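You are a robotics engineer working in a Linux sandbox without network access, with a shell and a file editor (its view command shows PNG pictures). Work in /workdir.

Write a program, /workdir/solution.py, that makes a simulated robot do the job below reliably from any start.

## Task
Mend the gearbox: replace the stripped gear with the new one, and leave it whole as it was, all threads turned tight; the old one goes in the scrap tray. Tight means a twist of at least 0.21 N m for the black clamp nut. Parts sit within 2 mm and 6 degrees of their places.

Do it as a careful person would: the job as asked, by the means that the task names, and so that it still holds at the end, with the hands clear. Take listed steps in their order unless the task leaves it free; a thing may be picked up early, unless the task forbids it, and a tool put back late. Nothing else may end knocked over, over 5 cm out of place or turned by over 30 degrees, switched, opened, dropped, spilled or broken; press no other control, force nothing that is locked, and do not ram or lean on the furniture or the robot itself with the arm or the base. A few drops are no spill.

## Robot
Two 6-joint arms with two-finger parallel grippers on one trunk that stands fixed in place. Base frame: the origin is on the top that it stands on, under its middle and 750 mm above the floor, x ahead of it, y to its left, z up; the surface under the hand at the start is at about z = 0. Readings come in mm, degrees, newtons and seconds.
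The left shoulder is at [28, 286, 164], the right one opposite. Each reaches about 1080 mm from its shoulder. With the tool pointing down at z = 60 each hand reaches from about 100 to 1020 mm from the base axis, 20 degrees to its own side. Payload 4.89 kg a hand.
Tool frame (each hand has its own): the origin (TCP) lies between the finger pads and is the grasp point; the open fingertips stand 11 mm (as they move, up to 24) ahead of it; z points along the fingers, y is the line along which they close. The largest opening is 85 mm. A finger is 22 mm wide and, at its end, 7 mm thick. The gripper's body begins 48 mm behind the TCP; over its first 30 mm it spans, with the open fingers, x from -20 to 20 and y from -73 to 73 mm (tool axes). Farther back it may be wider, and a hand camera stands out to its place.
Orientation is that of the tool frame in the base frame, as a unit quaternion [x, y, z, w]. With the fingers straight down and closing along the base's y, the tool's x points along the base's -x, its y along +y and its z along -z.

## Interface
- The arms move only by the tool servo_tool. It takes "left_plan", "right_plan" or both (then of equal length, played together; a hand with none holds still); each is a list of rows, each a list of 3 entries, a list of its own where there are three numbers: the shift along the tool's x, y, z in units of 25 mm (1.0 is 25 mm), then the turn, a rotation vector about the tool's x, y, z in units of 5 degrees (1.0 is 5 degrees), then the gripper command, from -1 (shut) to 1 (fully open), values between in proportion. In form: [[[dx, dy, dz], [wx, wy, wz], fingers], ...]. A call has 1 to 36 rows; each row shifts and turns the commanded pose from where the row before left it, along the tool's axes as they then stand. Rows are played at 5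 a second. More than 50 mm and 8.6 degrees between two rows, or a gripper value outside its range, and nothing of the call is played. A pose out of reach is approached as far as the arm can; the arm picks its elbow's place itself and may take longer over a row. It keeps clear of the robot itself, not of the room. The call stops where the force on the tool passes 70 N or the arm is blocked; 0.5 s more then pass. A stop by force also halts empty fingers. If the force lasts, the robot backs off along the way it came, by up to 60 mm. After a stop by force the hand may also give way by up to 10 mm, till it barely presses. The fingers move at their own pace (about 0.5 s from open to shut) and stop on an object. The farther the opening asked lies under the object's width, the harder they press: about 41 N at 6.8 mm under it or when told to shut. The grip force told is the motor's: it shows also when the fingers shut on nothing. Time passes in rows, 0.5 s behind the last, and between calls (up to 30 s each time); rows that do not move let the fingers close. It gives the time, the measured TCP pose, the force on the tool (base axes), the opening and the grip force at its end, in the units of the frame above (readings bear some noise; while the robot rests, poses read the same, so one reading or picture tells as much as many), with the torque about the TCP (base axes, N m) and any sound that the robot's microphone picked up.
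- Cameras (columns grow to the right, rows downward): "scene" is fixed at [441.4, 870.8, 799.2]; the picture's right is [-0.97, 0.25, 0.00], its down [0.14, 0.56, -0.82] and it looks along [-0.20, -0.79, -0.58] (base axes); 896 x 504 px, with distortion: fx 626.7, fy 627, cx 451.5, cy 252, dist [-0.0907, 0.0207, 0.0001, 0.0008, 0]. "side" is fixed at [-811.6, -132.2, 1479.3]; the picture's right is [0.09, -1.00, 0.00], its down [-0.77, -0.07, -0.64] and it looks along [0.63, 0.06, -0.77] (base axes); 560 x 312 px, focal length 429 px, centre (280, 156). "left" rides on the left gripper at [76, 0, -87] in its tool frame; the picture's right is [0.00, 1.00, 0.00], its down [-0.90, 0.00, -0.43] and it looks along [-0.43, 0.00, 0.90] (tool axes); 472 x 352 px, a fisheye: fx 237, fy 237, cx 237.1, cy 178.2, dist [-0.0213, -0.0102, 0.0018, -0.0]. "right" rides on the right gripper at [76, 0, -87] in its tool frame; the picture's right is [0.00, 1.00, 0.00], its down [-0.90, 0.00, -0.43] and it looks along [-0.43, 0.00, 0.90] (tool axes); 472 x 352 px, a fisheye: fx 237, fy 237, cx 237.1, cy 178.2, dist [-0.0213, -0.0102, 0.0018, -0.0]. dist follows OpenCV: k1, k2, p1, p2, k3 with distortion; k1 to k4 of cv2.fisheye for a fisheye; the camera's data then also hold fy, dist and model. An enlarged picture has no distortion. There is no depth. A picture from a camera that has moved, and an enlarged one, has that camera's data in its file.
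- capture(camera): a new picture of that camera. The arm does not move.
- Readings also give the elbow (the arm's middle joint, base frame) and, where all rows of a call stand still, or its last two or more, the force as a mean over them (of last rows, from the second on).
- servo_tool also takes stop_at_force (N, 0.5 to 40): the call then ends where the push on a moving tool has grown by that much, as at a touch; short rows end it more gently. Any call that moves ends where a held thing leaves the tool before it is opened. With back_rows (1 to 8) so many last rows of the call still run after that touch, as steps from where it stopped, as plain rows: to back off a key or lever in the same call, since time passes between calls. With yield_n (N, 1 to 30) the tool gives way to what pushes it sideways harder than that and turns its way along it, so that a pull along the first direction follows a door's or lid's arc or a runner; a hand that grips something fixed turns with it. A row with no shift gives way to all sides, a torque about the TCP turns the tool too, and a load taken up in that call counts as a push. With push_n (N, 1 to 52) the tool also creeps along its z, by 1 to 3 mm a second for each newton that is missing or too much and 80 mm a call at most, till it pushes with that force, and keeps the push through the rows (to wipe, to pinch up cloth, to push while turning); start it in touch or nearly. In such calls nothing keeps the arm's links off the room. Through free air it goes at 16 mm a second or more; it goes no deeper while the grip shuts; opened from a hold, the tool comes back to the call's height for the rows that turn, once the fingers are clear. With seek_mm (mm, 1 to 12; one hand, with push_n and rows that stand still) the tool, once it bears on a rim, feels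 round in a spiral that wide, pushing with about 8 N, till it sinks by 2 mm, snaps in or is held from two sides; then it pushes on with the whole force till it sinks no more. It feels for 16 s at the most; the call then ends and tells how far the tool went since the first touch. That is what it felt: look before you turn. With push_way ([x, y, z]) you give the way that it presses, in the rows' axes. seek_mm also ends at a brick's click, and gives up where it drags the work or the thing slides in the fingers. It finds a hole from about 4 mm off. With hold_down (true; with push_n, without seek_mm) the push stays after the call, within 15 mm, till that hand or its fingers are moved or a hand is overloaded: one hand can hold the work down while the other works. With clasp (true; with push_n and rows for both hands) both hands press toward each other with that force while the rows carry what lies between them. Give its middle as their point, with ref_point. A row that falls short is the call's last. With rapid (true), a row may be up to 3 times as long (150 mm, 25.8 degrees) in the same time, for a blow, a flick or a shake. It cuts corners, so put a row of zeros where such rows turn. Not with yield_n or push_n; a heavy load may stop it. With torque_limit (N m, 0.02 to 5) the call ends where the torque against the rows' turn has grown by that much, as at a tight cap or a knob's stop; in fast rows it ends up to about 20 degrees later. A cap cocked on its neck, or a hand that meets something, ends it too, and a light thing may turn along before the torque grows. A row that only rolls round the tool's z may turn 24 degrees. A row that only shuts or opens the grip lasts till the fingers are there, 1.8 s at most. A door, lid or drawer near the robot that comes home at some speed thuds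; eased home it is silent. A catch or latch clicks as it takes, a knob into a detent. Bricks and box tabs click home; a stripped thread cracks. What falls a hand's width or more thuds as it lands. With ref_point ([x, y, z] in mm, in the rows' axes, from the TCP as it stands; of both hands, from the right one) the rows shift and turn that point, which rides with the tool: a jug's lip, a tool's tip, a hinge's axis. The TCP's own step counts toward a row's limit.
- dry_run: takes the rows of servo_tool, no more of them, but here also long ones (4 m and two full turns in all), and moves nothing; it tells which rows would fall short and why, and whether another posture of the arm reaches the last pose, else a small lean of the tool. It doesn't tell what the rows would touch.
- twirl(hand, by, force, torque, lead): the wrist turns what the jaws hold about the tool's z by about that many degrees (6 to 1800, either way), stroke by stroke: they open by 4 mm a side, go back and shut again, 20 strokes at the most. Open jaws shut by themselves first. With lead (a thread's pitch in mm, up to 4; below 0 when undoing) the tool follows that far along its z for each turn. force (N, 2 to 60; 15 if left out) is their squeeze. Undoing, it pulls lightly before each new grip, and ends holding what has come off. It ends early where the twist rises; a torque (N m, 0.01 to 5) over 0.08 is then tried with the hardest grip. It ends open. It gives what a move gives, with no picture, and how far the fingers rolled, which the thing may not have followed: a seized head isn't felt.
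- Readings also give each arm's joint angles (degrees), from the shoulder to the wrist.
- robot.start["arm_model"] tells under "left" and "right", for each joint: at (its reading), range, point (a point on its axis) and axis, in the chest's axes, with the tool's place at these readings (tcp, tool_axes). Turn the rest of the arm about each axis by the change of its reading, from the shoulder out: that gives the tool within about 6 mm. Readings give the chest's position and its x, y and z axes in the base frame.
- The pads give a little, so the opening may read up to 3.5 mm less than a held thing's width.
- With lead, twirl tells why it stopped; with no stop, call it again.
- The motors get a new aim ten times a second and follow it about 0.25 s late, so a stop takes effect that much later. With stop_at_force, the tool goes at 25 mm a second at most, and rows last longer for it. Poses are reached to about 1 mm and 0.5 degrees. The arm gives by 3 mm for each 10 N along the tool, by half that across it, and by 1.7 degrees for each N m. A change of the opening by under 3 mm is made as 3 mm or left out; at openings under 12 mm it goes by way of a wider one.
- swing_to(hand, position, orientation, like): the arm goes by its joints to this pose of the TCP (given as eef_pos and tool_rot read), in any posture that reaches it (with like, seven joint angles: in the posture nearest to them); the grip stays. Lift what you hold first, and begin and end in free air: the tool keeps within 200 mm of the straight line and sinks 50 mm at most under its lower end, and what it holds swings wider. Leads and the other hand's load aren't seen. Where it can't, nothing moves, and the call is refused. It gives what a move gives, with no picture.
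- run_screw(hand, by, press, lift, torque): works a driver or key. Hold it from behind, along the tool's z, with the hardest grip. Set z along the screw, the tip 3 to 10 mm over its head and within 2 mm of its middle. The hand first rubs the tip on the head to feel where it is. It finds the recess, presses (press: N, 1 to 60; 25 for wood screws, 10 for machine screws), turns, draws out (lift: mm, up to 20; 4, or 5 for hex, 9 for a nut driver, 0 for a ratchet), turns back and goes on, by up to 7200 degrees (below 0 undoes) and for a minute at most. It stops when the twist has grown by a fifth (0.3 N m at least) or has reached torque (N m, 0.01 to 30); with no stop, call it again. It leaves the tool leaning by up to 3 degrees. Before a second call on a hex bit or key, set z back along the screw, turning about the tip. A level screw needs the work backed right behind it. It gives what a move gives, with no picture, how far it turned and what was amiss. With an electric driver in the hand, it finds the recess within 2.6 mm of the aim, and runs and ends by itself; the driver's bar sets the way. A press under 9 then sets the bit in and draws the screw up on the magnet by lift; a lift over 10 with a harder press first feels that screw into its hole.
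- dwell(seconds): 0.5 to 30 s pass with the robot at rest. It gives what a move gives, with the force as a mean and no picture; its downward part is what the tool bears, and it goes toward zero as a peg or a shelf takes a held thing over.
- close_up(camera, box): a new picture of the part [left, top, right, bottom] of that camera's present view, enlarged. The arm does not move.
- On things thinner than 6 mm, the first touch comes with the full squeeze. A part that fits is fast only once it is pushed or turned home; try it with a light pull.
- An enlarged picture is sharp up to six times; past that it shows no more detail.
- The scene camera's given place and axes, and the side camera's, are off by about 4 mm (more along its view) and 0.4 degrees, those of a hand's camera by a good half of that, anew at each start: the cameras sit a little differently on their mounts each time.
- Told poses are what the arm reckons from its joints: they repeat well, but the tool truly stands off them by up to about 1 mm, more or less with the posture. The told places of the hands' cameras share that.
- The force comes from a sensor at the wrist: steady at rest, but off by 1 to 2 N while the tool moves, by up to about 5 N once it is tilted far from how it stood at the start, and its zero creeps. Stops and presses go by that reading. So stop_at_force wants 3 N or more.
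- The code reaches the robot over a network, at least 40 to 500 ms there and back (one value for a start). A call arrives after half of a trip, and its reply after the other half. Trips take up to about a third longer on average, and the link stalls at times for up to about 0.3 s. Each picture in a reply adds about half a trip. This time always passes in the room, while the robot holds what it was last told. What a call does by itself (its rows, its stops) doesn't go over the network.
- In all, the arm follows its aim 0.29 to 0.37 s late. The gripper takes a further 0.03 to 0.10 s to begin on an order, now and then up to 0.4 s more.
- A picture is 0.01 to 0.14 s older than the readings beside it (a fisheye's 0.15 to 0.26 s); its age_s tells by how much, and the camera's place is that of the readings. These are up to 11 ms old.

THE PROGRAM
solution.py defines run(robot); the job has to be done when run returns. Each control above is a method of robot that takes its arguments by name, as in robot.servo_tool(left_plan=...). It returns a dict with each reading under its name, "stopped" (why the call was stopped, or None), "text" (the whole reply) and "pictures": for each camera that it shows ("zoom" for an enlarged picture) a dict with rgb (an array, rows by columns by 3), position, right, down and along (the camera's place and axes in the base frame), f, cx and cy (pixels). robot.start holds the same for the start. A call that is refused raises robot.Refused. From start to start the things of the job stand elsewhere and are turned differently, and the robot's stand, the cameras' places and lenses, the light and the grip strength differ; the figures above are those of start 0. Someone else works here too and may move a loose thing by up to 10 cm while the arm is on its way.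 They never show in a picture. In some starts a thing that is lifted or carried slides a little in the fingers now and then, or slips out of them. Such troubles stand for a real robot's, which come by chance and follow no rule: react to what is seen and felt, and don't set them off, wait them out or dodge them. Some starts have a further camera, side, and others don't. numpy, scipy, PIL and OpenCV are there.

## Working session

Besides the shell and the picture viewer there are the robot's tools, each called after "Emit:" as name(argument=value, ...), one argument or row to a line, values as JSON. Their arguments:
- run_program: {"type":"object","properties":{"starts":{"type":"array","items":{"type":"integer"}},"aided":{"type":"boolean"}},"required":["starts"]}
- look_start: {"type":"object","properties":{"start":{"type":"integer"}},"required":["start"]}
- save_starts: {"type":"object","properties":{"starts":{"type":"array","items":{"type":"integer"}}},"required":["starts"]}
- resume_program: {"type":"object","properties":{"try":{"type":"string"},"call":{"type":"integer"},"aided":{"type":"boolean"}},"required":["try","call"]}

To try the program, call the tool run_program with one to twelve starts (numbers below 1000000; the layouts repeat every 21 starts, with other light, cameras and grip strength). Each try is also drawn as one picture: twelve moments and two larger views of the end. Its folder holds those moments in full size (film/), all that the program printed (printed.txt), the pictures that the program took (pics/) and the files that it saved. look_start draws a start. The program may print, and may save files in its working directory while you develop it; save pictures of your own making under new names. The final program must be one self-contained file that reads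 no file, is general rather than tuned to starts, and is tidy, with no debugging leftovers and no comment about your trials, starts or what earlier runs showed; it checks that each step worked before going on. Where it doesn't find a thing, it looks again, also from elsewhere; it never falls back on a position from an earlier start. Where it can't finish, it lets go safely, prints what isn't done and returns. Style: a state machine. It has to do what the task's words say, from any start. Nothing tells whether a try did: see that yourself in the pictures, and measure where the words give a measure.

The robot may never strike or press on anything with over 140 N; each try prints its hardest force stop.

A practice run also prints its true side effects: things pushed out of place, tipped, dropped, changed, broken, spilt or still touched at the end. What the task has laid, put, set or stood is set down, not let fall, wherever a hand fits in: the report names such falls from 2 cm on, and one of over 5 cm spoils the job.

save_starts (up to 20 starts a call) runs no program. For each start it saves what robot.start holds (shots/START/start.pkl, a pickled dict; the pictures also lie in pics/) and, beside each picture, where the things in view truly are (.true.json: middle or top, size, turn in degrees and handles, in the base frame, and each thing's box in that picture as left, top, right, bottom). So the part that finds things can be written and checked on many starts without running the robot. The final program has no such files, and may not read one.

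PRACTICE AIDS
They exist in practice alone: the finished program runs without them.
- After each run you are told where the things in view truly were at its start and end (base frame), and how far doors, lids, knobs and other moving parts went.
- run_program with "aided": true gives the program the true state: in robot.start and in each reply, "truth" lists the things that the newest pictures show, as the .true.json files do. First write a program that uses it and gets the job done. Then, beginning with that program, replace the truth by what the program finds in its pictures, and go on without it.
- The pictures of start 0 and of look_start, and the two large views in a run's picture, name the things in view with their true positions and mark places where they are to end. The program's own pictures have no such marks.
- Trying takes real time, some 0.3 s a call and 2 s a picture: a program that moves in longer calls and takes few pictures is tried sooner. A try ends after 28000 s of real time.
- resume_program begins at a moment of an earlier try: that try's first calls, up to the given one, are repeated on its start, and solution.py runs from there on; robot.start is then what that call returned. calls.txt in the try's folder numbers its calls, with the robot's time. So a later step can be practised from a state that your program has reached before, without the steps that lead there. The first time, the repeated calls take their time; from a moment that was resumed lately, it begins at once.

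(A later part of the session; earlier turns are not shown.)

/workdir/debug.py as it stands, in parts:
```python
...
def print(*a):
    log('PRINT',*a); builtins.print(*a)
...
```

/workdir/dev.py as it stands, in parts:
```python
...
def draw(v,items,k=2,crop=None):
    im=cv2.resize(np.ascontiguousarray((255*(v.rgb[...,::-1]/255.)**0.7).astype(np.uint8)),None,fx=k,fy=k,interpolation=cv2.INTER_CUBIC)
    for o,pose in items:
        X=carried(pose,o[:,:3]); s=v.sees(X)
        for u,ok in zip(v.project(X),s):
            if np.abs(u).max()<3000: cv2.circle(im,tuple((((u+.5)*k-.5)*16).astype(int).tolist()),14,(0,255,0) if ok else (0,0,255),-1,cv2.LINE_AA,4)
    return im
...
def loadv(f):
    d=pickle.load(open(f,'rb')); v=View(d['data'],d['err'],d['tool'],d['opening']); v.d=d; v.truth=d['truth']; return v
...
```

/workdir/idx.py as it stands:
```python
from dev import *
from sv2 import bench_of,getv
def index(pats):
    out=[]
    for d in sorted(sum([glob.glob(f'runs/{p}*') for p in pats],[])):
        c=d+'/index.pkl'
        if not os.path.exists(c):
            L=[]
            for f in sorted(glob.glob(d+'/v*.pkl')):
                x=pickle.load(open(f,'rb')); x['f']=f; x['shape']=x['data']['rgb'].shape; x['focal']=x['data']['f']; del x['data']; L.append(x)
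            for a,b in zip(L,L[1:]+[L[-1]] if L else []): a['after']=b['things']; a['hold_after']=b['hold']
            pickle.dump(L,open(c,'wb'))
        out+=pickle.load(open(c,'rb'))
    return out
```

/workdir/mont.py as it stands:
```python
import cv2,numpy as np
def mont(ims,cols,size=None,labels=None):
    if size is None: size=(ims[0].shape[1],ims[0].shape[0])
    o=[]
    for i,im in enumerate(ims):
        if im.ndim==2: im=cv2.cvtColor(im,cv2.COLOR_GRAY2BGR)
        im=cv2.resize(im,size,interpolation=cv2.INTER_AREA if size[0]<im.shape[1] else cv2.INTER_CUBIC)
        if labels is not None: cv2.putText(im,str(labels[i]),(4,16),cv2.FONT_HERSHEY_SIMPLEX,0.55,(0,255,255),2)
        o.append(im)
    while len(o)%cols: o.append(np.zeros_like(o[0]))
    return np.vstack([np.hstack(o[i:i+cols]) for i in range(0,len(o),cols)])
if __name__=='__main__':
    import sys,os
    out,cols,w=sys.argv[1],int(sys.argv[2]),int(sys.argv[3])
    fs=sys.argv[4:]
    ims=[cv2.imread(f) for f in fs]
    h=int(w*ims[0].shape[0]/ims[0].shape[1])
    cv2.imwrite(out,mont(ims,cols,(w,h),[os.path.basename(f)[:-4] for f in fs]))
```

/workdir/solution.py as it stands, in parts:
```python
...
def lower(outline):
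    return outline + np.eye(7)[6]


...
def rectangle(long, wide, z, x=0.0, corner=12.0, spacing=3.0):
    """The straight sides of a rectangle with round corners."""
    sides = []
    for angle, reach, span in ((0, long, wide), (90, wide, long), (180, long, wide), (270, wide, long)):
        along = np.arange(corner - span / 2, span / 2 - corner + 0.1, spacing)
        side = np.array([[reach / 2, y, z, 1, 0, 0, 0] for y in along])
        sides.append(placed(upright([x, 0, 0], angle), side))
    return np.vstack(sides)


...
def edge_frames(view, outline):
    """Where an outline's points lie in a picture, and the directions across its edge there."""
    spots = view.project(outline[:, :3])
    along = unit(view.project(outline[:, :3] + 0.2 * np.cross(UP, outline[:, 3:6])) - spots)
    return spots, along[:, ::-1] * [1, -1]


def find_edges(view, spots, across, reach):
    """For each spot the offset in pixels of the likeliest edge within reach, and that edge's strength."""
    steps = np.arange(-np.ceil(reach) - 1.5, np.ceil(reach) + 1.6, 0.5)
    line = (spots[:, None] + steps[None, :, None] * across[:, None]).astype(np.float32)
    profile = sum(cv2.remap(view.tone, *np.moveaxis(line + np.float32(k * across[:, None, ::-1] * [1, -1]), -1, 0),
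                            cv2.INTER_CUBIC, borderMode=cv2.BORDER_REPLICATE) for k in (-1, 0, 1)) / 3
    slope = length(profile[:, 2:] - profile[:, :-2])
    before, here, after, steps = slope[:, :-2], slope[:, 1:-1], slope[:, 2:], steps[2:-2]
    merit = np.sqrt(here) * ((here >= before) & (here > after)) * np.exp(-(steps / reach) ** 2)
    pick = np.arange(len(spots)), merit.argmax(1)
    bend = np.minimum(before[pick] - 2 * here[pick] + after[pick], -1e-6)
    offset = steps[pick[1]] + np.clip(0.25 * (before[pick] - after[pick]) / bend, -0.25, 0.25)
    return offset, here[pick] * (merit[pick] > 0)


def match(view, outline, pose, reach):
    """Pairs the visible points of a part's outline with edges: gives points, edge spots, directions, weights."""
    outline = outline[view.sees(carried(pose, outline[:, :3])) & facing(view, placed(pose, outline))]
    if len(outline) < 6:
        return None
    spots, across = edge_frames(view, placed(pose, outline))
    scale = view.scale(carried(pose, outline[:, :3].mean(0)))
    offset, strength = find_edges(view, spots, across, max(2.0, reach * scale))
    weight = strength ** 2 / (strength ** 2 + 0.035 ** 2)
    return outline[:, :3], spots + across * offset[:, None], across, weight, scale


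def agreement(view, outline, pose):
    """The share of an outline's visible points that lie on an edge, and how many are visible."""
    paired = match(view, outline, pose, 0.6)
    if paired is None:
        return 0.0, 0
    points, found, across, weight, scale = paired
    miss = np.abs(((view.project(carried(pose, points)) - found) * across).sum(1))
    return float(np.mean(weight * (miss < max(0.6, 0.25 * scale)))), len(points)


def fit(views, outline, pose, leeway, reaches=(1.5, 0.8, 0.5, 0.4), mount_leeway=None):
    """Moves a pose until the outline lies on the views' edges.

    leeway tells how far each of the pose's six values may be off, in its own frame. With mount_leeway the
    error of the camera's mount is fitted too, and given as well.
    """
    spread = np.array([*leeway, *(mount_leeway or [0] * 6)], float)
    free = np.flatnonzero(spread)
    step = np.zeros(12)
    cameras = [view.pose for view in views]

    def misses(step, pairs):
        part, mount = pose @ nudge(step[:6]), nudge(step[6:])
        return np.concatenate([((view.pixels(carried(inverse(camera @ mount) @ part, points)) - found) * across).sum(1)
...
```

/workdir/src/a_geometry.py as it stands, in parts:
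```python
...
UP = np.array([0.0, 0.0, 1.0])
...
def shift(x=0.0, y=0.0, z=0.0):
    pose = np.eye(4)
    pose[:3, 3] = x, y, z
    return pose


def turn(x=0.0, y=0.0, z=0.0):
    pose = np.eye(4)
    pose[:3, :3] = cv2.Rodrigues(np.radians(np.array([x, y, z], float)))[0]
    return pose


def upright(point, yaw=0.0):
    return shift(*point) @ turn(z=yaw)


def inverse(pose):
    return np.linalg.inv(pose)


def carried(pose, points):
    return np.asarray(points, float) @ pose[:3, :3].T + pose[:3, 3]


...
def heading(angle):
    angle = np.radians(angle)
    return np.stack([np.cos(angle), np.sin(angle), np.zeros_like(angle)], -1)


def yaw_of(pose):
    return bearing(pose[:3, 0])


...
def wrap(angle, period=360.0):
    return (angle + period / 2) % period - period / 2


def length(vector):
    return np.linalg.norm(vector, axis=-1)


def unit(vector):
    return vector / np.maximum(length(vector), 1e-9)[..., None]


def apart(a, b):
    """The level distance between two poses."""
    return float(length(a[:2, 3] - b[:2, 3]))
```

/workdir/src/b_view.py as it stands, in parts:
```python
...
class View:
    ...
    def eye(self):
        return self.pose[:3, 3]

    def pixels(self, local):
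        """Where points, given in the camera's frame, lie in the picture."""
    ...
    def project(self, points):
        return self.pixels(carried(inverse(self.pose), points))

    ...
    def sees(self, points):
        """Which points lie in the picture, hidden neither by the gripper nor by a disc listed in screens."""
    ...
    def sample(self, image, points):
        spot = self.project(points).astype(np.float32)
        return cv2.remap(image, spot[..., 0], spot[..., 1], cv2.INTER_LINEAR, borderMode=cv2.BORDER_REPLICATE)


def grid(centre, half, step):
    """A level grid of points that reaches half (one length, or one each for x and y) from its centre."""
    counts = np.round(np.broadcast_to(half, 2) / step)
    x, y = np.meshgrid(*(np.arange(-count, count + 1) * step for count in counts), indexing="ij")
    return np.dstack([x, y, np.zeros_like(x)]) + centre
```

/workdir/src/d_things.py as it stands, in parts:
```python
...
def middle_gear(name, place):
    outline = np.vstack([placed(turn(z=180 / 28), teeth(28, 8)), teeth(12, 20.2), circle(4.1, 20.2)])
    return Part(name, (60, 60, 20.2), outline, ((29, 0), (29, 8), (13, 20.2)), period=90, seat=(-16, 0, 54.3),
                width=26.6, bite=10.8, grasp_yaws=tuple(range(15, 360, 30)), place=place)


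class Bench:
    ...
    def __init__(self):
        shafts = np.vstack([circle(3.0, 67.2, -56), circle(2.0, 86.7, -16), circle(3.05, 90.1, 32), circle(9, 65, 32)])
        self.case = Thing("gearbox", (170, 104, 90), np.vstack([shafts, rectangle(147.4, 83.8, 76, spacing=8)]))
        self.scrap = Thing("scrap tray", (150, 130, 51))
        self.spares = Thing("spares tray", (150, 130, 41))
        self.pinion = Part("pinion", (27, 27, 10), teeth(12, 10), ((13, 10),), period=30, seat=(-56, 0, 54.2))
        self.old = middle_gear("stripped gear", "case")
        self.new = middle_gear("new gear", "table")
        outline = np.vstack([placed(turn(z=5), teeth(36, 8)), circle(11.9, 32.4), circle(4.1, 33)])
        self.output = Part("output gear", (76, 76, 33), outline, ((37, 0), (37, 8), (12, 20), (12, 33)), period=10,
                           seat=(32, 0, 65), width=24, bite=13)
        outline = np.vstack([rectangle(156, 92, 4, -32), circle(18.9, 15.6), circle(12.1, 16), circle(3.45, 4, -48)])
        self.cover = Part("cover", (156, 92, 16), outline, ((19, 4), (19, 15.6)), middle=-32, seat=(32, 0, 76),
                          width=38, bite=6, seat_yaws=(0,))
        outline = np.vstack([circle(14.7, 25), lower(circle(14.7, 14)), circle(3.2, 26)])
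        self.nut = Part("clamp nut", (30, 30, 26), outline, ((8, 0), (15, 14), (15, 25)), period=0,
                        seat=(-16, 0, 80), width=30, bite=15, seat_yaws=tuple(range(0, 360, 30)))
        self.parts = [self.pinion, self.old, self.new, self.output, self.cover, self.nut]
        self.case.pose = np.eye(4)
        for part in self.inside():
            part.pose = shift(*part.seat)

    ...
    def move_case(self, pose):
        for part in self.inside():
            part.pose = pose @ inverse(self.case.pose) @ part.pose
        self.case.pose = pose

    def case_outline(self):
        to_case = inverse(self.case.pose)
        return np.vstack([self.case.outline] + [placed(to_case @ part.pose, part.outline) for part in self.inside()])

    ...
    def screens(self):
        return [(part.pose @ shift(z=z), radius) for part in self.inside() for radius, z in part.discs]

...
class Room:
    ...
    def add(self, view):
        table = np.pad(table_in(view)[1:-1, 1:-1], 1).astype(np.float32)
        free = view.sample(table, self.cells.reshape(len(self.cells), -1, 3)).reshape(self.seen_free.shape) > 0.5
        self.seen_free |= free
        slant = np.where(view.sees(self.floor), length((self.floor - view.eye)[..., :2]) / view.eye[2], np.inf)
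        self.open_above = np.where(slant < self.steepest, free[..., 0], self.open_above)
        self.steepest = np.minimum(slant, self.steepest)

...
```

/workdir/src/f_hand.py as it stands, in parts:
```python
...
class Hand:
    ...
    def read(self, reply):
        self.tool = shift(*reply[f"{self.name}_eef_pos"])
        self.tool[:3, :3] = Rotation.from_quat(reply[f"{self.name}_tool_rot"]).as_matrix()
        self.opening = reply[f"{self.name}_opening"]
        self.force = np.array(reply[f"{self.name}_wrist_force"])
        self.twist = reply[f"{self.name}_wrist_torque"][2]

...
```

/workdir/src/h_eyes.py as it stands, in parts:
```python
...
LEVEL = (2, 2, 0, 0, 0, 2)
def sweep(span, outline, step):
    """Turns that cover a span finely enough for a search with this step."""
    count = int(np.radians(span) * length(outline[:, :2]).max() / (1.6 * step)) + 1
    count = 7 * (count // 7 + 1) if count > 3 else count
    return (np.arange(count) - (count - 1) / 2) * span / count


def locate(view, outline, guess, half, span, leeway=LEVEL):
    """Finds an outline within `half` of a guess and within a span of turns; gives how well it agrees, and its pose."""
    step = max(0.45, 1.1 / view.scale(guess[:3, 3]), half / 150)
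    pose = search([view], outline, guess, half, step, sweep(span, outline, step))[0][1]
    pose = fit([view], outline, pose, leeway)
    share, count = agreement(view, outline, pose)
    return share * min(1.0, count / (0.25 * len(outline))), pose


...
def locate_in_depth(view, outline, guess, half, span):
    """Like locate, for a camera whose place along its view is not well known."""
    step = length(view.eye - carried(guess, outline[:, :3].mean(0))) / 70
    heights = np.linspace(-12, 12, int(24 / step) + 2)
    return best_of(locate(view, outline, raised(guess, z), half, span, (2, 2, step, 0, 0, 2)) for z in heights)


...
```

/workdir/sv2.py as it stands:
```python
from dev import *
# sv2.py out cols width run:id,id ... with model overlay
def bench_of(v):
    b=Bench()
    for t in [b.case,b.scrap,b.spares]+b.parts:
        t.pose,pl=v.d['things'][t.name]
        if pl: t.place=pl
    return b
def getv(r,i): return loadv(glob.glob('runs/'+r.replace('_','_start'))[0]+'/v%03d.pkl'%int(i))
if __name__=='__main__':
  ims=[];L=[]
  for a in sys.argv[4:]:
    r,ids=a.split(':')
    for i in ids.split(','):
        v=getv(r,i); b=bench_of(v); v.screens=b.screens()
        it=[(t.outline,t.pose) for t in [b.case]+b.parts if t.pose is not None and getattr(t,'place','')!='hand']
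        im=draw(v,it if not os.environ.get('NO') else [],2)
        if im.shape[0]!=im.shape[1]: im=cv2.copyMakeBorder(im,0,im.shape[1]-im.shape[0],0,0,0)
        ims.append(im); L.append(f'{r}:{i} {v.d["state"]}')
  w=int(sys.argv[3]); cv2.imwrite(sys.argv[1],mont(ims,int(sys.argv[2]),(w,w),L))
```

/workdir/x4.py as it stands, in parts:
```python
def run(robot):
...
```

View /workdir/v/a.jpg

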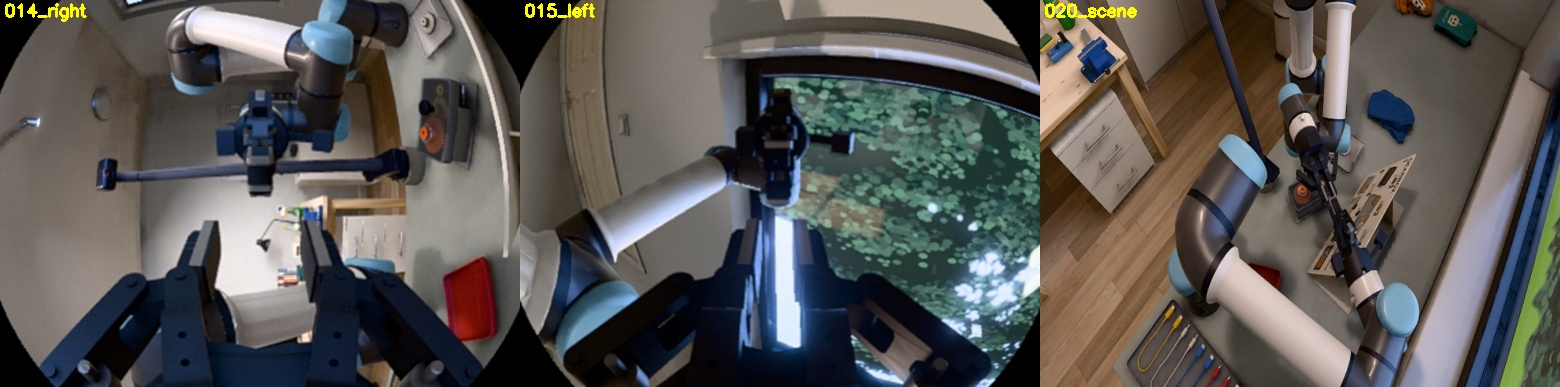

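```bash
cd /workdir && cp -r src src_v1 && cat > src/c_edges.py <<'E'
# ---------------------------------------------------------------------------------------------- outlines
# An outline is an array of edge points, each given by three vectors: its place, the way in which the edge runs,
# and the side from which it shows.

BACKLASH, DEDENDUM = 0.15, 2.7


def edges(points, tangents, sides=UP):
    return np.stack(np.broadcast_arrays(points, tangents, sides), 1)


def from_beside(outline):
    return edges(outline[:, 0], outline[:, 1], np.cross(outline[:, 1], UP))


def from_beneath(outline):
    return edges(outline[:, 0], outline[:, 1], -UP)


def placed(pose, outline):
    return outline @ pose[:3, :3].T + np.outer([1, 0, 0], pose[:3, 3])


def circle(radius, z, x=0.0):
    outward = heading(np.linspace(0, 360, int(24 + 2.5 * radius), endpoint=False))
    return edges(outward * radius + [x, 0, z], np.cross(UP, outward))


def teeth(count, z, phase=0.0):
    """The face of an involute gear of module 2, whose pitch radius equals its count; a tooth points along phase."""
    def involute(radius):
        pressure = np.arccos(np.minimum(1, count * np.cos(np.radians(20)) / radius))
        return np.tan(pressure) - pressure

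    def flank(radius, side):
        half = (np.pi / 2 - BACKLASH) / count + involute(count) - involute(radius)
        return radius * heading(side * np.degrees(half))

    points = [(count + 1.6) * heading(0), (count - DEDENDUM) * heading(180 / count)]
    tangents = [heading(90), heading(90 + 180 / count)]
    for radius, side in itertools.product(count + np.array([-1.6, -0.3, 0.9]), (1, -1)):
        points.append(flank(radius, side))
        tangents.append(side * unit(points[-1] - flank(radius + 0.05, side)))
    return np.vstack([placed(turn(z=phase + 360 * k / count), edges(points, tangents)) for k in range(count)])


def rectangle(long, wide, z, x=0.0, corner=12.0, spacing=3.0):
    """The straight sides of a rectangle with round corners."""
    sides = []
    for angle, reach, span in ((0, long, wide), (90, wide, long), (180, long, wide), (270, wide, long)):
        along = np.arange(corner - span / 2, span / 2 - corner + 0.1, spacing)
        sides.append(placed(upright([x, 0, 0], angle), edges([[reach / 2, y, z] for y in along], heading(90))))
    return np.vstack(sides)


def nudge(step):
    return shift(*step[:3]) @ turn(*step[3:])


def facing(eye, outline):
    return (unit(eye - outline[:, 0]) * outline[:, 2]).sum(1) > 0.05


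def visible(view, outline, pose):
    there = placed(pose, outline)
    return outline[view.sees(there[:, 0]) & facing(view.eye, there)]


def edge_frames(view, outline):
    """Where an outline's points lie in a picture, and the directions across its edge there."""
    spots = view.project(outline[:, 0])
    along = unit(view.project(outline[:, 0] + 0.2 * outline[:, 1]) - spots)
    return spots, along[:, ::-1] * [1, -1]


def find_edges(view, spots, across, reach):
    """For each spot the offset in pixels of the likeliest edge within reach, and that edge's strength."""
    steps = np.arange(-np.ceil(reach) - 1.5, np.ceil(reach) + 1.6, 0.5)
    line = (spots[:, None] + steps[None, :, None] * across[:, None]).astype(np.float32)
    profile = sum(cv2.remap(view.tone, *np.moveaxis(line + np.float32(k * across[:, None, ::-1] * [1, -1]), -1, 0),
                            cv2.INTER_CUBIC, borderMode=cv2.BORDER_REPLICATE) for k in (-1, 0, 1)) / 3
    slope = length(profile[:, 2:] - profile[:, :-2])
    before, here, after, steps = slope[:, :-2], slope[:, 1:-1], slope[:, 2:], steps[2:-2]
    merit = np.sqrt(here) * ((here >= before) & (here > after)) * np.exp(-(steps / reach) ** 2)
    pick = np.arange(len(spots)), merit.argmax(1)
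    bend = np.minimum(before[pick] - 2 * here[pick] + after[pick], -1e-6)
    offset = steps[pick[1]] + np.clip(0.25 * (before[pick] - after[pick]) / bend, -0.25, 0.25)
    return offset, here[pick] * (merit[pick] > 0)


def match(view, outline, pose, reach):
    """Pairs the visible points of a part's outline with edges: gives points, edge spots, directions, weights."""
    outline = visible(view, outline, pose)
    if len(outline) < 6:
        return None
    spots, across = edge_frames(view, placed(pose, outline))
    scale = view.scale(carried(pose, outline[:, 0].mean(0)))
    offset, strength = find_edges(view, spots, across, max(2.0, reach * scale))
    weight = strength ** 2 / (strength ** 2 + 0.035 ** 2)
    return outline[:, 0], spots + across * offset[:, None], across, weight, scale


def agreement(view, outline, pose):
    """The share of an outline's visible points that lie on an edge, and how many are visible."""
    paired = match(view, outline, pose, 0.6)
    if paired is None:
        return 0.0, 0
    points, found, across, weight, scale = paired
    miss = np.abs(((view.project(carried(pose, points)) - found) * across).sum(1))
    return float(np.mean(weight * (miss < max(0.6, 0.25 * scale)))), len(points)


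def fit(views, outline, pose, leeway, reaches=(1.5, 0.8, 0.5, 0.4), mount_leeway=None):
    """Moves a pose until the outline lies on the views' edges.

    leeway tells how far each of the pose's six values may be off, in its own frame. With mount_leeway the
    error of the camera's mount is fitted too, and given as well.
    """
    spread = np.array([*leeway, *(mount_leeway or [0] * 6)], float)
    free = np.flatnonzero(spread)
    step = np.zeros(12)
    cameras = [view.pose for view in views]

    def misses(step, pairs):
        part, mount = pose @ nudge(step[:6]), nudge(step[6:])
        return np.concatenate([((view.pixels(carried(inverse(camera @ mount) @ part, points)) - found) * across).sum(1)
                               for view, camera, (points, found, across, _, _) in pairs])

    for reach in reaches:
        pairs = [(view, camera, match(view, outline, pose @ nudge(step[:6]), reach))
                 for view, camera in zip(views, cameras)]
        pairs = [pair for pair in pairs if pair[2]]
        if not pairs:
            break
        trust = np.concatenate([pair[2][3] for pair in pairs])
        slack = np.concatenate([np.full(len(pair[2][3]), max(0.5, 0.35 * reach * pair[2][4])) for pair in pairs])
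        miss = misses(step, pairs)
        slopes = np.column_stack([(misses(step + 0.01 * np.eye(12)[k], pairs) - miss) / 0.01 for k in free])
        change = np.zeros(len(free))
        for _ in range(6):
            weighted = slopes.T * trust / (slack ** 2 + (miss + slopes @ change) ** 2) / 3
            change = -np.linalg.solve(weighted @ slopes + np.diag(spread[free] ** -2),
                                      weighted @ miss + step[free] / spread[free] ** 2)
        step[free] += change
        for view, camera in zip(views, cameras):
            view.pose = camera @ nudge(step[6:])
    fitted = pose @ nudge(step[:6])
    return (fitted, nudge(step[6:])) if mount_leeway else fitted


def edge_map(tone):
    """A picture's edges as complex numbers: the size tells how clear, the angle twice the way they run."""
    slope = (cv2.Sobel(tone, -1, 0, 1) - 1j * cv2.Sobel(tone, -1, 1, 0)) / 8
    strongest = cv2.dilate((np.abs(slope) ** 2).sum(2), np.ones((3, 3)))
    return (slope ** 2).sum(2) / (strongest + 0.025 ** 2)


def edge_field(views, points, step):
    """The views' edges on a plane grid, with angles that count from its first axis to its second."""
    total, count = 0, 0
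    for view in views:
        cell = step * view.scale(points.mean((0, 1)))
        tone = view.sample(cv2.GaussianBlur(view.tone, (0, 0), max(0.3, 0.5 * cell)), points)
        seen = cv2.resize(view.sees(points[::4, ::4]).astype(np.float32), points.shape[1::-1])
        total, count = total - seen * edge_map(cv2.GaussianBlur(tone, (0, 0), 0.7)).conj(), count + seen
    return total / np.maximum(count, min(len(views), 1.5))


def search(views, outline, guess, half, step, yaws, most=1):
    """Slides and turns an outline in the plane of a guessed pose; gives the best places as (score, pose)."""
    shapes = [placed(turn(z=yaw), outline) for yaw in yaws]
    shapes = [shape[facing(views[0].eye, placed(guess, shape))] for shape in shapes]
    margin = int(length(outline[:, 0, :2]).max() / step) + 2
    points = grid(0, np.add(half, margin * step), step)
    size = [fft.next_fast_len(n) for n in points.shape[:2]]
    layer = 2 * step
    levels = np.unique(np.round(np.vstack(shapes)[:, 0, 2] / layer))
    fields = [fft.fft2(edge_field(views, carried(guess, points + level * layer * UP), step), size) for level in levels]
    inside = np.s_[margin:points.shape[0] - margin, margin:points.shape[1] - margin]
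    best, best_yaw = np.full(points[inside].shape[:2], -1.0), np.zeros(points[inside].shape[:2])
    for yaw, shape in zip(yaws, shapes):
        spectrum = np.zeros(size, np.complex64)
        for level, level_field in zip(levels, fields):
            spots, tangents, _ = shape[np.round(shape[:, 0, 2] / layer) == level, :, :2].transpose(1, 2, 0)
            stamp = np.zeros(size, np.complex64)
            np.add.at(stamp, tuple(np.round(spots / step).astype(int)), (tangents[0] + 1j * tangents[1]) ** 2)
            spectrum += level_field * fft.fft2(stamp).conj()
        score = fft.ifft2(spectrum).real[inside] / max(len(shape), 1)
        best_yaw[score > best] = yaw
        best = np.maximum(best, score)
    return [(best[peak], guess @ upright(points[inside][peak], best_yaw[peak])) for peak in peaks(best, margin, most)]


def peaks(scores, spacing, most):
    """Where the highest local maxima lie."""
    found = np.argwhere(scores == ndimage.maximum_filter(scores, spacing))
    return sorted(map(tuple, found), key=lambda peak: -scores[peak])[:most]


E
python3 - <<'E'
import re
s=open('src/d_things.py').read()
s=s.replace("placed(turn(z=180 / 28), teeth(28, 8))","teeth(28, 8, 180 / 28)").replace("placed(turn(z=5), teeth(36, 8))","teeth(36, 8, 5)").replace("lower(circle","from_beside(circle")
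open('src/d_things.py','w').write(s)
s=open('src/h_eyes.py').read()
s=s.replace("outline[:, :3].mean(0)","outline[:, 0].mean(0)").replace("outline[:, :2]","outline[:, 0, :2]")
open('src/h_eyes.py','w').write(s)
s=open('dev.py').read()
s=s.replace("X=carried(pose,o[:,:3]); s=v.sees(X)","o=placed(pose,o); X=o[facing(v.eye,o),0]; s=v.sees(X)")
open('dev.py','w').write(s)
E
python3 - <<'E'
from idx import *
I=index(['012','015'])
import collections
print(collections.Counter((x['state'],x['load'] is not None,x['shape'][0]) for x in I))
for x in I[:62]: print(x['f'][-8:-4],x['state'],x['part'],x['load'],round(x['focal']),x['tool'][2,3].round(),end=' | ')
E
```

```text
Counter({('approach', False, 472): 261, ('release', False, 472): 148, ('aim', True, 472): 101, ('survey', False, 352): 96, ('survey', False, 472): 60, ('set_down', True, 472): 59, ('take', False, 472): 52, ('set_down', True, 352): 16, ('recover', False, 352): 6})
v001 survey None None 237 440.0 | v002 survey None None 237 440.0 | v003 survey None None 237 440.0 | v004 survey None None 237 440.0 | v005 survey None None 237 440.0 | v006 survey None None 237 440.0 | v007 survey None None 502 308.0 | v008 survey None None 1710 308.0 | v009 survey None None 502 339.0 | v010 survey None None 785 339.0 | v011 approach clamp nut None 391 152.0 | v012 approach clamp nut None 359 152.0 | v013 approach clamp nut None 353 152.0 | v014 approach clamp nut None 435 152.0 | v015 approach clamp nut None 1178 152.0 | v016 set_down clamp nut clamp nut 1051 151.0 | v017 release clamp nut None 1696 152.0 | v018 approach cover None 401 152.0 | v019 approach cover None 418 152.0 | v020 set_down cover cover 299 152.0 | v021 release cover None 620 152.0 | v022 approach output gear None 460 152.0 | v023 approach output gear None 712 152.0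 | v024 set_down output gear output gear 520 152.0 | v025 release output gear None 949 152.0 | v026 approach stripped gear None 399 152.0 | v027 approach stripped gear None 399 152.0 | v028 approach stripped gear None 407 152.0 | v029 approach stripped gear None 450 153.0 | v030 approach stripped gear None 916 153.0 | v031 set_down stripped gear stripped gear 237 152.0 | v032 set_down stripped gear stripped gear 659 152.0 | v033 release stripped gear None 1129 152.0 | v001 survey None None 237 440.0 | v002 survey None None 237 440.0 | v003 survey None None 237 439.0 | v004 survey None None 237 441.0 | v005 survey None None 237 440.0 | v006 survey None None 237 440.0 | v007 survey None None 505 307.0 | v008 survey None None 1732 307.0 | v009 survey None None 504 338.0 | v010 survey None None 790 338.0 | v011 approach clamp nut None 391 152.0 | v012 approach clamp nut None 376 152.0 | v013 approach clamp nut None 350 152.0 | v014 approach clamp nut None 445 152.0 | v015 approach clamp nut None 1178 152.0 | v016 set_down clamp nut clamp nut 1074 151.0 | v017 release clamp nut None 1700 152.0 | v018 approach cover None 403 152.0 | v019 approach cover None 424 152.0 | v020 set_down cover cover 298 153.0 | v021 release cover None 619 152.0 | v022 approach output gear None 468 153.0 | v023 approach output gear None 711 153.0 | v024 set_down output gear output gear 527 151.0 | v025 release output gear None 953 152.0 | v026 approach stripped gear None 400 152.0 | v027 approach stripped gear None 399 152.0 | v028 approach stripped gear None 399 151.0 | v029 approach stripped gear None 439 151.0 | 
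```

```bash
cd /workdir && cat > t15.py <<'E'
from idx import *
I=index(['012','015'])
def emap(tone,floor,k):
    slope = (cv2.Sobel(tone, -1, 0, 1) - 1j * cv2.Sobel(tone, -1, 1, 0)) / 8
    strongest = cv2.dilate((np.abs(slope) ** 2).sum(2), np.ones((k, k)))
    return (slope ** 2).sum(2) / (strongest + floor ** 2)
def oriented(v,o,pose,maps):
    o=visible(v,o,pose)
    if len(o)<6: return [0]*len(maps)
    spots,across=edge_frames(v,placed(pose,o))
    return [float(np.mean(-(ndimage.map_coordinates(m,spots.T[::-1],order=1).conj()*(across@[1,1j])**2).real)) for m in maps]
R={}; rng=np.random.default_rng(0)
for x in I[::2]:
    if x['state'] not in('approach','take','release') or x['shape'][0]!=472: continue
    v=loadv(x['f']); b=bench_of(v); p=[p for p in b.parts if p.name==x['part']][0]
    c=v.project(carried(p.pose,[p.middle/2,0,p.size[2]/2]))
    if length(c-236)>12 or (p.place=='case' and not np.allclose(x['after']['gearbox'][0],b.case.pose)): continue
    if np.allclose(x['err'],np.eye(4)): continue
    if p.place=='case': v.screens=b.screens()
    span = p.period if p.period < 360 else 8
    t2=cv2.GaussianBlur(v.tone,(0,0),0.9)
    maps=[emap(v.tone,.025,3),emap(v.tone,.008,3),emap(v.tone,.004,3),emap(t2,.004,3),emap(v.tone,.004,5)]
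    s,pose=locate(v,p.outline,p.pose,4,span); good=[s]+oriented(v,p.outline,pose,maps)
    s,pose2=locate(v,p.outline,shift(*12*heading(rng.uniform(0,360)))@pose,6,span); bad=[s]+oriented(v,p.outline,pose2,maps)
    R.setdefault((p.name,p.place),[]).append((good,bad,x['f']))
for k,L in R.items():
    g=np.array([l[0] for l in L]); w=np.array([l[1] for l in L])
    print(k,len(L),'\n  good min',g.min(0),'p15',np.percentile(g,15,axis=0),'med',np.median(g,0),L[g[:,2].argmin()][2],'\n  bad max ',w.max(0),'med',np.median(w,0))
E
time python3 t15.py
```

```text
('clamp nut', 'case') 4 
  good min [0.76 0.44 0.44 0.44 0.5  0.41] p15 [0.78 0.44 0.44 0.44 0.51 0.41] med [0.79 0.44 0.45 0.45 0.52 0.42] runs/015_start15/v015.pkl 
  bad max  [0.46 0.06 0.07 0.07 0.07 0.06] med [0.27 0.03 0.03 0.03 0.05 0.04]
('output gear', 'case') 7 
  good min [0.76 0.57 0.58 0.58 0.61 0.53] p15 [0.79 0.63 0.63 0.63 0.64 0.58] med [0.86 0.66 0.66 0.66 0.69 0.62] runs/015_start6/v023.pkl 
  bad max  [0.36 0.12 0.13 0.13 0.15 0.11] med [0.25 0.05 0.07 0.07 0.07 0.05]
('output gear', 'table') 10 
  good min [0.12 0.03 0.03 0.03 0.04 0.03] p15 [0.42 0.23 0.24 0.24 0.26 0.21] med [0.49 0.29 0.3  0.3  0.31 0.26] runs/015_start10/v040.pkl 
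  bad max  [0.3  0.12 0.13 0.13 0.15 0.11] med [0.2  0.07 0.07 0.07 0.08 0.06]
('stripped gear', 'scrap') 3 
  good min [0.29 0.07 0.07 0.07 0.11 0.06] p15 [0.29 0.07 0.07 0.07 0.11 0.06] med [0.3  0.08 0.07 0.07 0.12 0.07] runs/015_start15/v033.pkl 
  bad max  [0.23 0.05 0.06 0.06 0.07 0.05] med [0.23 0.05 0.06 0.06 0.07 0.05]
('clamp nut', 'table') 7 
  good min [0.66 0.29 0.3  0.3  0.39 0.27] p15 [0.76 0.43 0.43 0.43 0.51 0.4 ] med [0.84 0.47 0.48 0.48 0.56 0.45] runs/015_start6/v055.pkl 
  bad max  [0.49 0.1  0.14 0.17 0.2  0.14] med [0.24 0.06 0.07 0.07 0.1  0.06]
('cover', 'case') 3 
  good min [0.55 0.59 0.6  0.6  0.64 0.56] p15 [0.57 0.59 0.6  0.61 0.64 0.56] med [0.63 0.6  0.61 0.61 0.65 0.56] runs/015_start15/v051.pkl 
  bad max  [0.4  0.46 0.48 0.48 0.52 0.42] med [0.34 0.37 0.38 0.38 0.42 0.35]
('stripped gear', 'case') 1 
  good min [0.6  0.3  0.3  0.3  0.3  0.28] p15 [0.6  0.3  0.3  0.3  0.3  0.28] med [0.6  0.3  0.3  0.3  0.3  0.28] runs/015_start10/v030.pkl 
  bad max  [0.21 0.06 0.07 0.08 0.1  0.06] med [0.21 0.06 0.07 0.08 0.1  0.06]
('new gear', 'table') 5 
  good min [0.26 0.08 0.08 0.08 0.1  0.07] p15 [0.28 0.08 0.08 0.08 0.12 0.07] med [0.3  0.12 0.12 0.13 0.14 0.12] runs/015_start14/v034.pkl 
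  bad max  [0.26 0.05 0.06 0.06 0.07 0.06] med [0.2  0.05 0.05 0.05 0.06 0.05]
('new gear', 'case') 1 
  good min [0.67 0.46 0.47 0.47 0.48 0.42] p15 [0.67 0.46 0.47 0.47 0.48 0.42] med [0.67 0.46 0.47 0.47 0.48 0.42] runs/015_start15/v039.pkl 
  bad max  [0.21 0.05 0.06 0.06 0.07 0.06] med [0.21 0.05 0.06 0.06 0.07 0.06]
('cover', 'table') 1 
  good min [0.5  0.57 0.58 0.58 0.64 0.54] p15 [0.5  0.57 0.58 0.58 0.64 0.54] med [0.5  0.57 0.58 0.58 0.64 0.54] runs/015_start6/v049.pkl 
  bad max  [0.27 0.18 0.19 0.19 0.21 0.17] med [0.27 0.18 0.19 0.19 0.21 0.17]
real	0m17.814s
user	0m17.318s
sys	0m0.483s
```

```bash
cd /workdir && grep -E "loc v(40) " runs/015_start10/log.txt; grep -E "loc v(34) " runs/015_start14/log.txt;  grep -E "loc v(33) " runs/015_start15/log.txt; python3 sv2.py v/a.jpg 3 500 015_10:40 015_14:34 015_15:33
```

```text
382/554       loc v40 n375 share 0.13 (238.0 -151.2 0.0) y37.1 t0.0 d (-12.1 8.8 0.0) 1.2
193/371       loc v34 n354 share 0.94 (213.3 289.0 4.0) y115.5 t0.0 d (0.5 -2.9 0.0) 0.0
182/307       loc v33 n354 share 0.91 (233.4 -286.3 4.0) y-68.7 t0.0 d (-0.3 -1.3 0.0) 0.1
```

View /workdir/v/a.jpg

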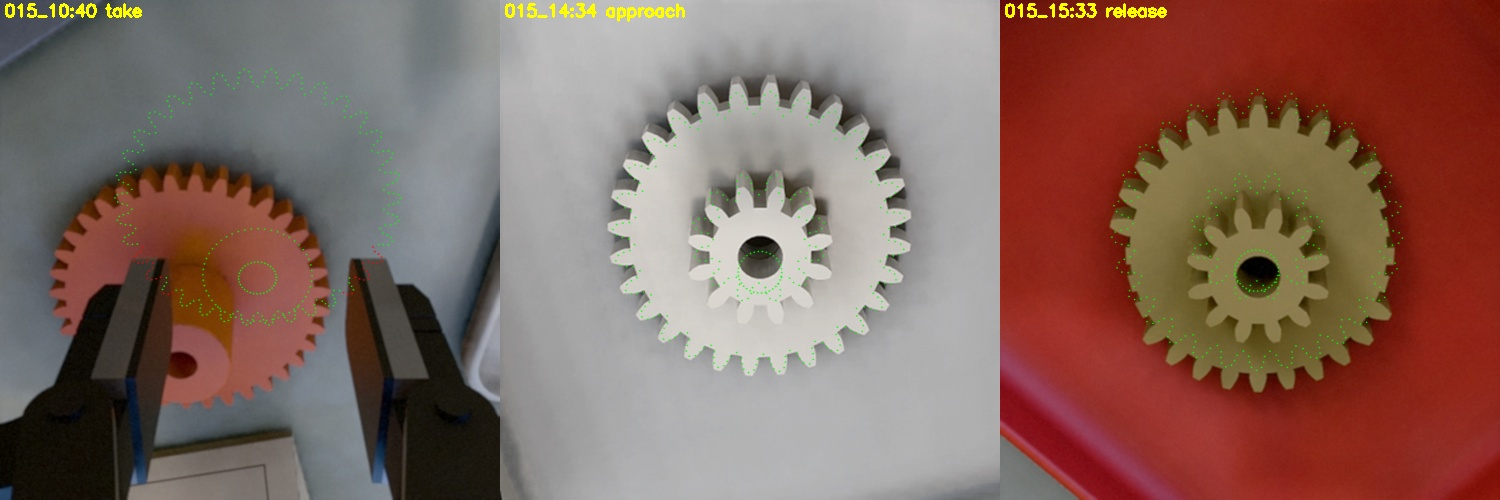

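```bash
cd /workdir && python3 - <<'E'
s=open('src/c_edges.py').read()
s=s.replace("""    return np.vstack([placed(turn(z=phase + 360 * k / count), edges(points, tangents)) for k in range(count)])""","""    tooth = edges(points, tangents)
    return np.vstack([placed(upright(z * UP, phase + 360 * k / count), tooth) for k in range(count)])""")
open('src/c_edges.py','w').write(s)
s=open('src/d_things.py').read()
s=s.replace("circle(11.9, 32.4), circle(4.1, 33)","circle(11.8, 32.5), circle(4.05, 33)").replace("rectangle(156, 92, 4, -32), circle(18.9, 15.6), circle(12.1, 16)","rectangle(156, 92, 3.7, -32), circle(18.8, 15.55), circle(12.2, 16)").replace("circle(14.7, 25), from_beside(circle(14.7, 14)), circle(3.2, 26)","circle(14.75, 25), from_beside(circle(14.9, 14.8)), circle(3.25, 26)")
open('src/d_things.py','w').write(s)
E
sed -i 's/I\[::2\]/I/' t15.py; time python3 t15.py
```

```text
('clamp nut', 'case') 11 
  good min [0.79 0.38 0.39 0.39 0.49 0.35] p15 [0.81 0.42 0.43 0.43 0.52 0.4 ] med [0.83 0.47 0.47 0.47 0.54 0.44] runs/015_start11/v057.pkl 
  bad max  [0.51 0.09 0.09 0.1  0.11 0.09] med [0.26 0.05 0.05 0.05 0.07 0.05]
('output gear', 'case') 20 
  good min [0.67 0.65 0.65 0.65 0.72 0.61] p15 [0.8  0.69 0.69 0.69 0.75 0.66] med [0.93 0.73 0.73 0.73 0.79 0.7 ] runs/015_start15/v023.pkl 
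  bad max  [0.37 0.08 0.1  0.11 0.12 0.1 ] med [0.25 0.05 0.05 0.05 0.06 0.05]
('output gear', 'table') 21 
  good min [0.1  0.02 0.01 0.01 0.   0.01] p15 [0.86 0.68 0.69 0.69 0.72 0.64] med [0.91 0.72 0.73 0.73 0.76 0.68] runs/015_start10/v040.pkl 
  bad max  [0.31 0.09 0.1  0.1  0.1  0.09] med [0.18 0.06 0.07 0.07 0.07 0.06]
('stripped gear', 'case') 7 
  good min [0.76 0.54 0.55 0.55 0.59 0.52] p15 [0.83 0.55 0.56 0.56 0.59 0.52] med [0.85 0.6  0.6  0.61 0.63 0.57] runs/012_start4/v027.pkl 
  bad max  [0.28 0.06 0.06 0.06 0.07 0.06] med [0.22 0.04 0.04 0.04 0.05 0.04]
('stripped gear', 'scrap') 3 
  good min [0.9  0.66 0.66 0.66 0.7  0.63] p15 [0.9  0.67 0.67 0.67 0.71 0.64] med [0.9  0.68 0.68 0.68 0.72 0.66] runs/015_start15/v033.pkl 
  bad max  [0.23 0.06 0.07 0.07 0.09 0.06] med [0.22 0.06 0.05 0.05 0.06 0.05]
('clamp nut', 'table') 13 
  good min [0.69 0.3  0.31 0.31 0.4  0.28] p15 [0.79 0.46 0.46 0.46 0.54 0.43] med [0.84 0.5  0.5  0.5  0.57 0.47] runs/015_start6/v055.pkl 
  bad max  [0.41 0.15 0.16 0.17 0.2  0.15] med [0.26 0.06 0.09 0.09 0.11 0.08]
('new gear', 'table') 12 
  good min [0.81 0.57 0.58 0.59 0.64 0.53] p15 [0.86 0.64 0.66 0.66 0.69 0.6 ] med [0.9  0.68 0.69 0.7  0.74 0.65] runs/012_start2/v035.pkl 
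  bad max  [0.31 0.07 0.08 0.08 0.1  0.07] med [0.18 0.05 0.06 0.06 0.07 0.05]
('new gear', 'case') 5 
  good min [0.91 0.63 0.64 0.64 0.71 0.6 ] p15 [0.91 0.65 0.65 0.65 0.72 0.61] med [0.94 0.69 0.7  0.7  0.76 0.66] runs/015_start14/v039.pkl 
  bad max  [0.29 0.06 0.07 0.08 0.09 0.06] med [0.22 0.06 0.06 0.06 0.07 0.05]
('cover', 'case') 4 
  good min [0.57 0.57 0.58 0.58 0.63 0.52] p15 [0.57 0.58 0.59 0.6  0.64 0.54] med [0.6  0.62 0.63 0.63 0.67 0.59] runs/015_start0/v019.pkl 
  bad max  [0.3  0.31 0.31 0.31 0.36 0.28] med [0.29 0.28 0.3  0.3  0.34 0.26]
('cover', 'table') 2 
  good min [0.44 0.58 0.59 0.59 0.65 0.55] p15 [0.49 0.59 0.61 0.61 0.67 0.57] med [0.6  0.63 0.65 0.65 0.7  0.61] runs/015_start6/v049.pkl 
  bad max  [0.34 0.31 0.32 0.32 0.36 0.29] med [0.26 0.21 0.22 0.22 0.24 0.19]
real	0m39.055s
user	0m38.305s
sys	0m0.691s
```

```bash
cd /workdir && python3 - <<'E'
s=open('src/c_edges.py').read()
a=s.index("def agreement("); b=s.index("def fit(")
s=s[:a]+s[b:]
s=s.replace('''def edge_map(tone):
    """A picture's edges as complex numbers: the size tells how clear, the angle twice the way they run."""
''','''def edge_map(tone, blur, faint):
    """A picture's edges as complex numbers: the size tells how clear, the angle twice the way they run."""
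    tone = cv2.GaussianBlur(tone, (0, 0), blur)
''').replace("(strongest + 0.025 ** 2)\n",'''(strongest + faint ** 2)


def agreement(view, outline, pose):
    """How well an outline lies on a picture's edges: about 0 where it is not, 0.5 to 0.8 where it is."""
    shown = placed(pose, visible(view, outline, pose))
    if len(shown) < 6:
        return 0.0
    spots, across = edge_frames(view, shown)
    found = edge_map(view.tone, max(0.9, 0.2 * view.scale(shown[:, 0].mean(0))), 0.004)
    found = ndimage.map_coordinates(found, spots.T[::-1], order=1)
    return float(-(found.conj() * (across @ [1, 1j]) ** 2).real.sum() / max(len(shown), 0.25 * len(outline)))
''').replace("edge_map(cv2.GaussianBlur(tone, (0, 0), 0.7))","edge_map(tone, 0.7, 0.025)")
open('src/c_edges.py','w').write(s)
s=open('src/h_eyes.py').read()
s=s.replace('''    share, count = agreement(view, outline, pose)
    return share * min(1.0, count / (0.25 * len(outline))), pose''','''    return agreement(view, outline, pose), pose''')
open('src/h_eyes.py','w').write(s)
s=open('src/d_things.py').read()
s=s.replace("rectangle(156, 92, 3.7, -32)","rectangle(156, 92, 3.7, -32, spacing=4)")
open('src/d_things.py','w').write(s)
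E
cat > t16.py <<'E'
from idx import *
I=index(['012','015','016'])
R={}
shafts = np.vstack([circle(3.0, 67.2, -56), circle(2.0, 86.7, -16), circle(3.05, 90.1, 32), circle(9, 65, 32)])
V={'in':[rectangle(147.8,84.5,76,corner=6,spacing=2)],'both':[rectangle(147.8,84.5,76,corner=6,spacing=3),rectangle(154,91,76,corner=9,spacing=3)]}
rng=np.random.default_rng(0)
for x in I[int(sys.argv[1])::2]:
    if x['state'] not in('approach','aim','release') or x['shape'][0]!=472 or x['tool'][2,3]>200: continue
    if np.allclose(x['err'],np.eye(4)) or any(p=='lost' for _,p in x['things'].values()): continue
    v=loadv(x['f']); b=bench_of(v)
    if not 300<x['focal']<520 or length(v.project(carried(b.case.pose,[-8,0,76]))-236)>40: continue
    load=[p for p in b.parts if p.name==x['load']]
    held=[(v.tool@x['hold']@shift(z=z),r) for r,z in load[0].discs] if load else []
    out=[]; d=upright([*rng.uniform(-7,7,2),0],rng.uniform(-3,3)); P=[]
    for k,rim in V.items():
        b=bench_of(v); b.case.outline=np.vstack([shafts,*rim]); b.move_case(b.case.pose@d)
        to=inverse(b.case.pose)
        rigid=np.vstack([b.case.outline]+[placed(to@p.pose,p.outline) for p in b.inside() if not 0<p.period<360])
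        v.screens=held
        s1,pose=locate(v,rigid,b.case.pose,14,10); b.move_case(pose); v.screens=held+b.screens()
        s1=agreement(v,rigid,pose); sg=[]
        for p in b.inside():
            if 0<p.period<360:
                s,q=locate(v,p.outline,p.pose,1,p.period,(0.3,0.3,0,0,0,2)); sg.append(s); p.pose=upright(p.pose[:3,3],yaw_of(q))
        o=b.case_outline(); p2=fit([v],o,b.case.pose,LEVEL)
        out+=[s1,agreement(v,o,p2),min(sg),apart(pose,p2),apart(p2,x['after']['gearbox'][0]),abs(wrap(yaw_of(p2)-yaw_of(x['after']['gearbox'][0])))]
    v.screens=[]
    out.append(locate(v,rigid,p2@shift(*20*heading(rng.uniform(0,360))),12,10)[0])
    R.setdefault((len(b.inside()),x['load']),[]).append((out,x['f']))
for k,L in sorted(R.items(),key=str):
    g=np.array([l[0] for l in L]); print(k,len(L),L[g[:,7].argmin()][1],'\n min',g.min(0),'\n med',np.median(g,0),'\n max',g.max(0))
E
time python3 t16.py 0
```

```text
(1, 'new gear') 8 runs/015_start5/v036.pkl 
 min [0.57 0.53 0.54 0.01 0.05 0.01 0.56 0.53 0.54 0.03 0.04 0.   0.26] 
 med [0.67 0.61 0.68 0.07 0.17 0.09 0.63 0.59 0.68 0.1  0.08 0.04 0.32] 
 max [0.8  0.76 0.73 0.84 0.98 0.37 0.72 0.71 0.73 1.11 0.99 0.31 0.4 ]
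(2, 'output gear') 2 runs/015_start10/v048.pkl 
 min [0.87 0.69 0.6  0.12 0.62 0.01 0.77 0.64 0.6  0.11 0.69 0.02 0.27] 
 med [0.87 0.69 0.61 0.13 0.65 0.02 0.77 0.64 0.6  0.12 0.72 0.02 0.28] 
 max [0.87 0.69 0.61 0.14 0.67 0.04 0.77 0.64 0.6  0.13 0.75 0.02 0.29]
(2, None) 18 runs/015_start5/v026.pkl 
 min [0.63 0.61 0.5  0.02 0.   0.   0.58 0.57 0.5  0.02 0.   0.   0.16] 
 med [0.71 0.65 0.6  0.16 0.06 0.06 0.67 0.64 0.6  0.17 0.05 0.03 0.36] 
 max [0.8  0.72 0.71 1.02 0.47 0.41 0.72 0.7  0.71 0.77 0.53 0.39 0.45]
(3, None) 7 runs/015_start10/v022.pkl 
 min [0.75 0.62 0.44 0.05 0.01 0.   0.74 0.63 0.44 0.05 0.02 0.   0.21] 
 med [0.78 0.71 0.58 0.06 0.02 0.05 0.76 0.71 0.58 0.16 0.04 0.03 0.41] 
 max [0.86 0.73 0.68 0.11 0.07 0.15 0.78 0.73 0.68 0.21 0.1  0.09 0.49]
(4, 'clamp nut') 7 runs/015_start6/v061.pkl 
 min [ 0.01  0.02  0.01  0.03  0.01  0.   -0.01  0.01  0.    0.03  0.02  0.    0.01] 
 med [0.67 0.66 0.65 0.1  0.03 0.08 0.62 0.63 0.65 0.18 0.04 0.08 0.27] 
 max [ 0.71  0.72  0.73  0.3  25.92  4.41  0.65  0.71  0.73  0.27 26.74  4.16  0.35]
(4, None) 13 runs/015_start5/v018.pkl 
 min [0.54 0.61 0.46 0.03 0.01 0.   0.53 0.6  0.46 0.03 0.01 0.01 0.24] 
 med [0.64 0.65 0.53 0.11 0.03 0.06 0.61 0.62 0.53 0.16 0.04 0.06 0.32] 
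 max [0.69 0.68 0.7  0.34 0.08 0.23 0.68 0.67 0.7  0.43 0.14 0.25 0.35]
(5, None) 22 runs/016_start25/v014.pkl 
 min [0.63 0.65 0.48 0.02 0.   0.01 0.58 0.63 0.48 0.04 0.01 0.   0.17] 
 med [0.68 0.7  0.61 0.11 0.02 0.05 0.64 0.68 0.61 0.09 0.02 0.05 0.27] 
 max [0.78 0.74 0.74 0.22 0.08 0.15 0.74 0.72 0.75 0.22 0.1  0.2  0.34]
real	2m37.548s
user	2m26.167s
sys	0m11.900s
```

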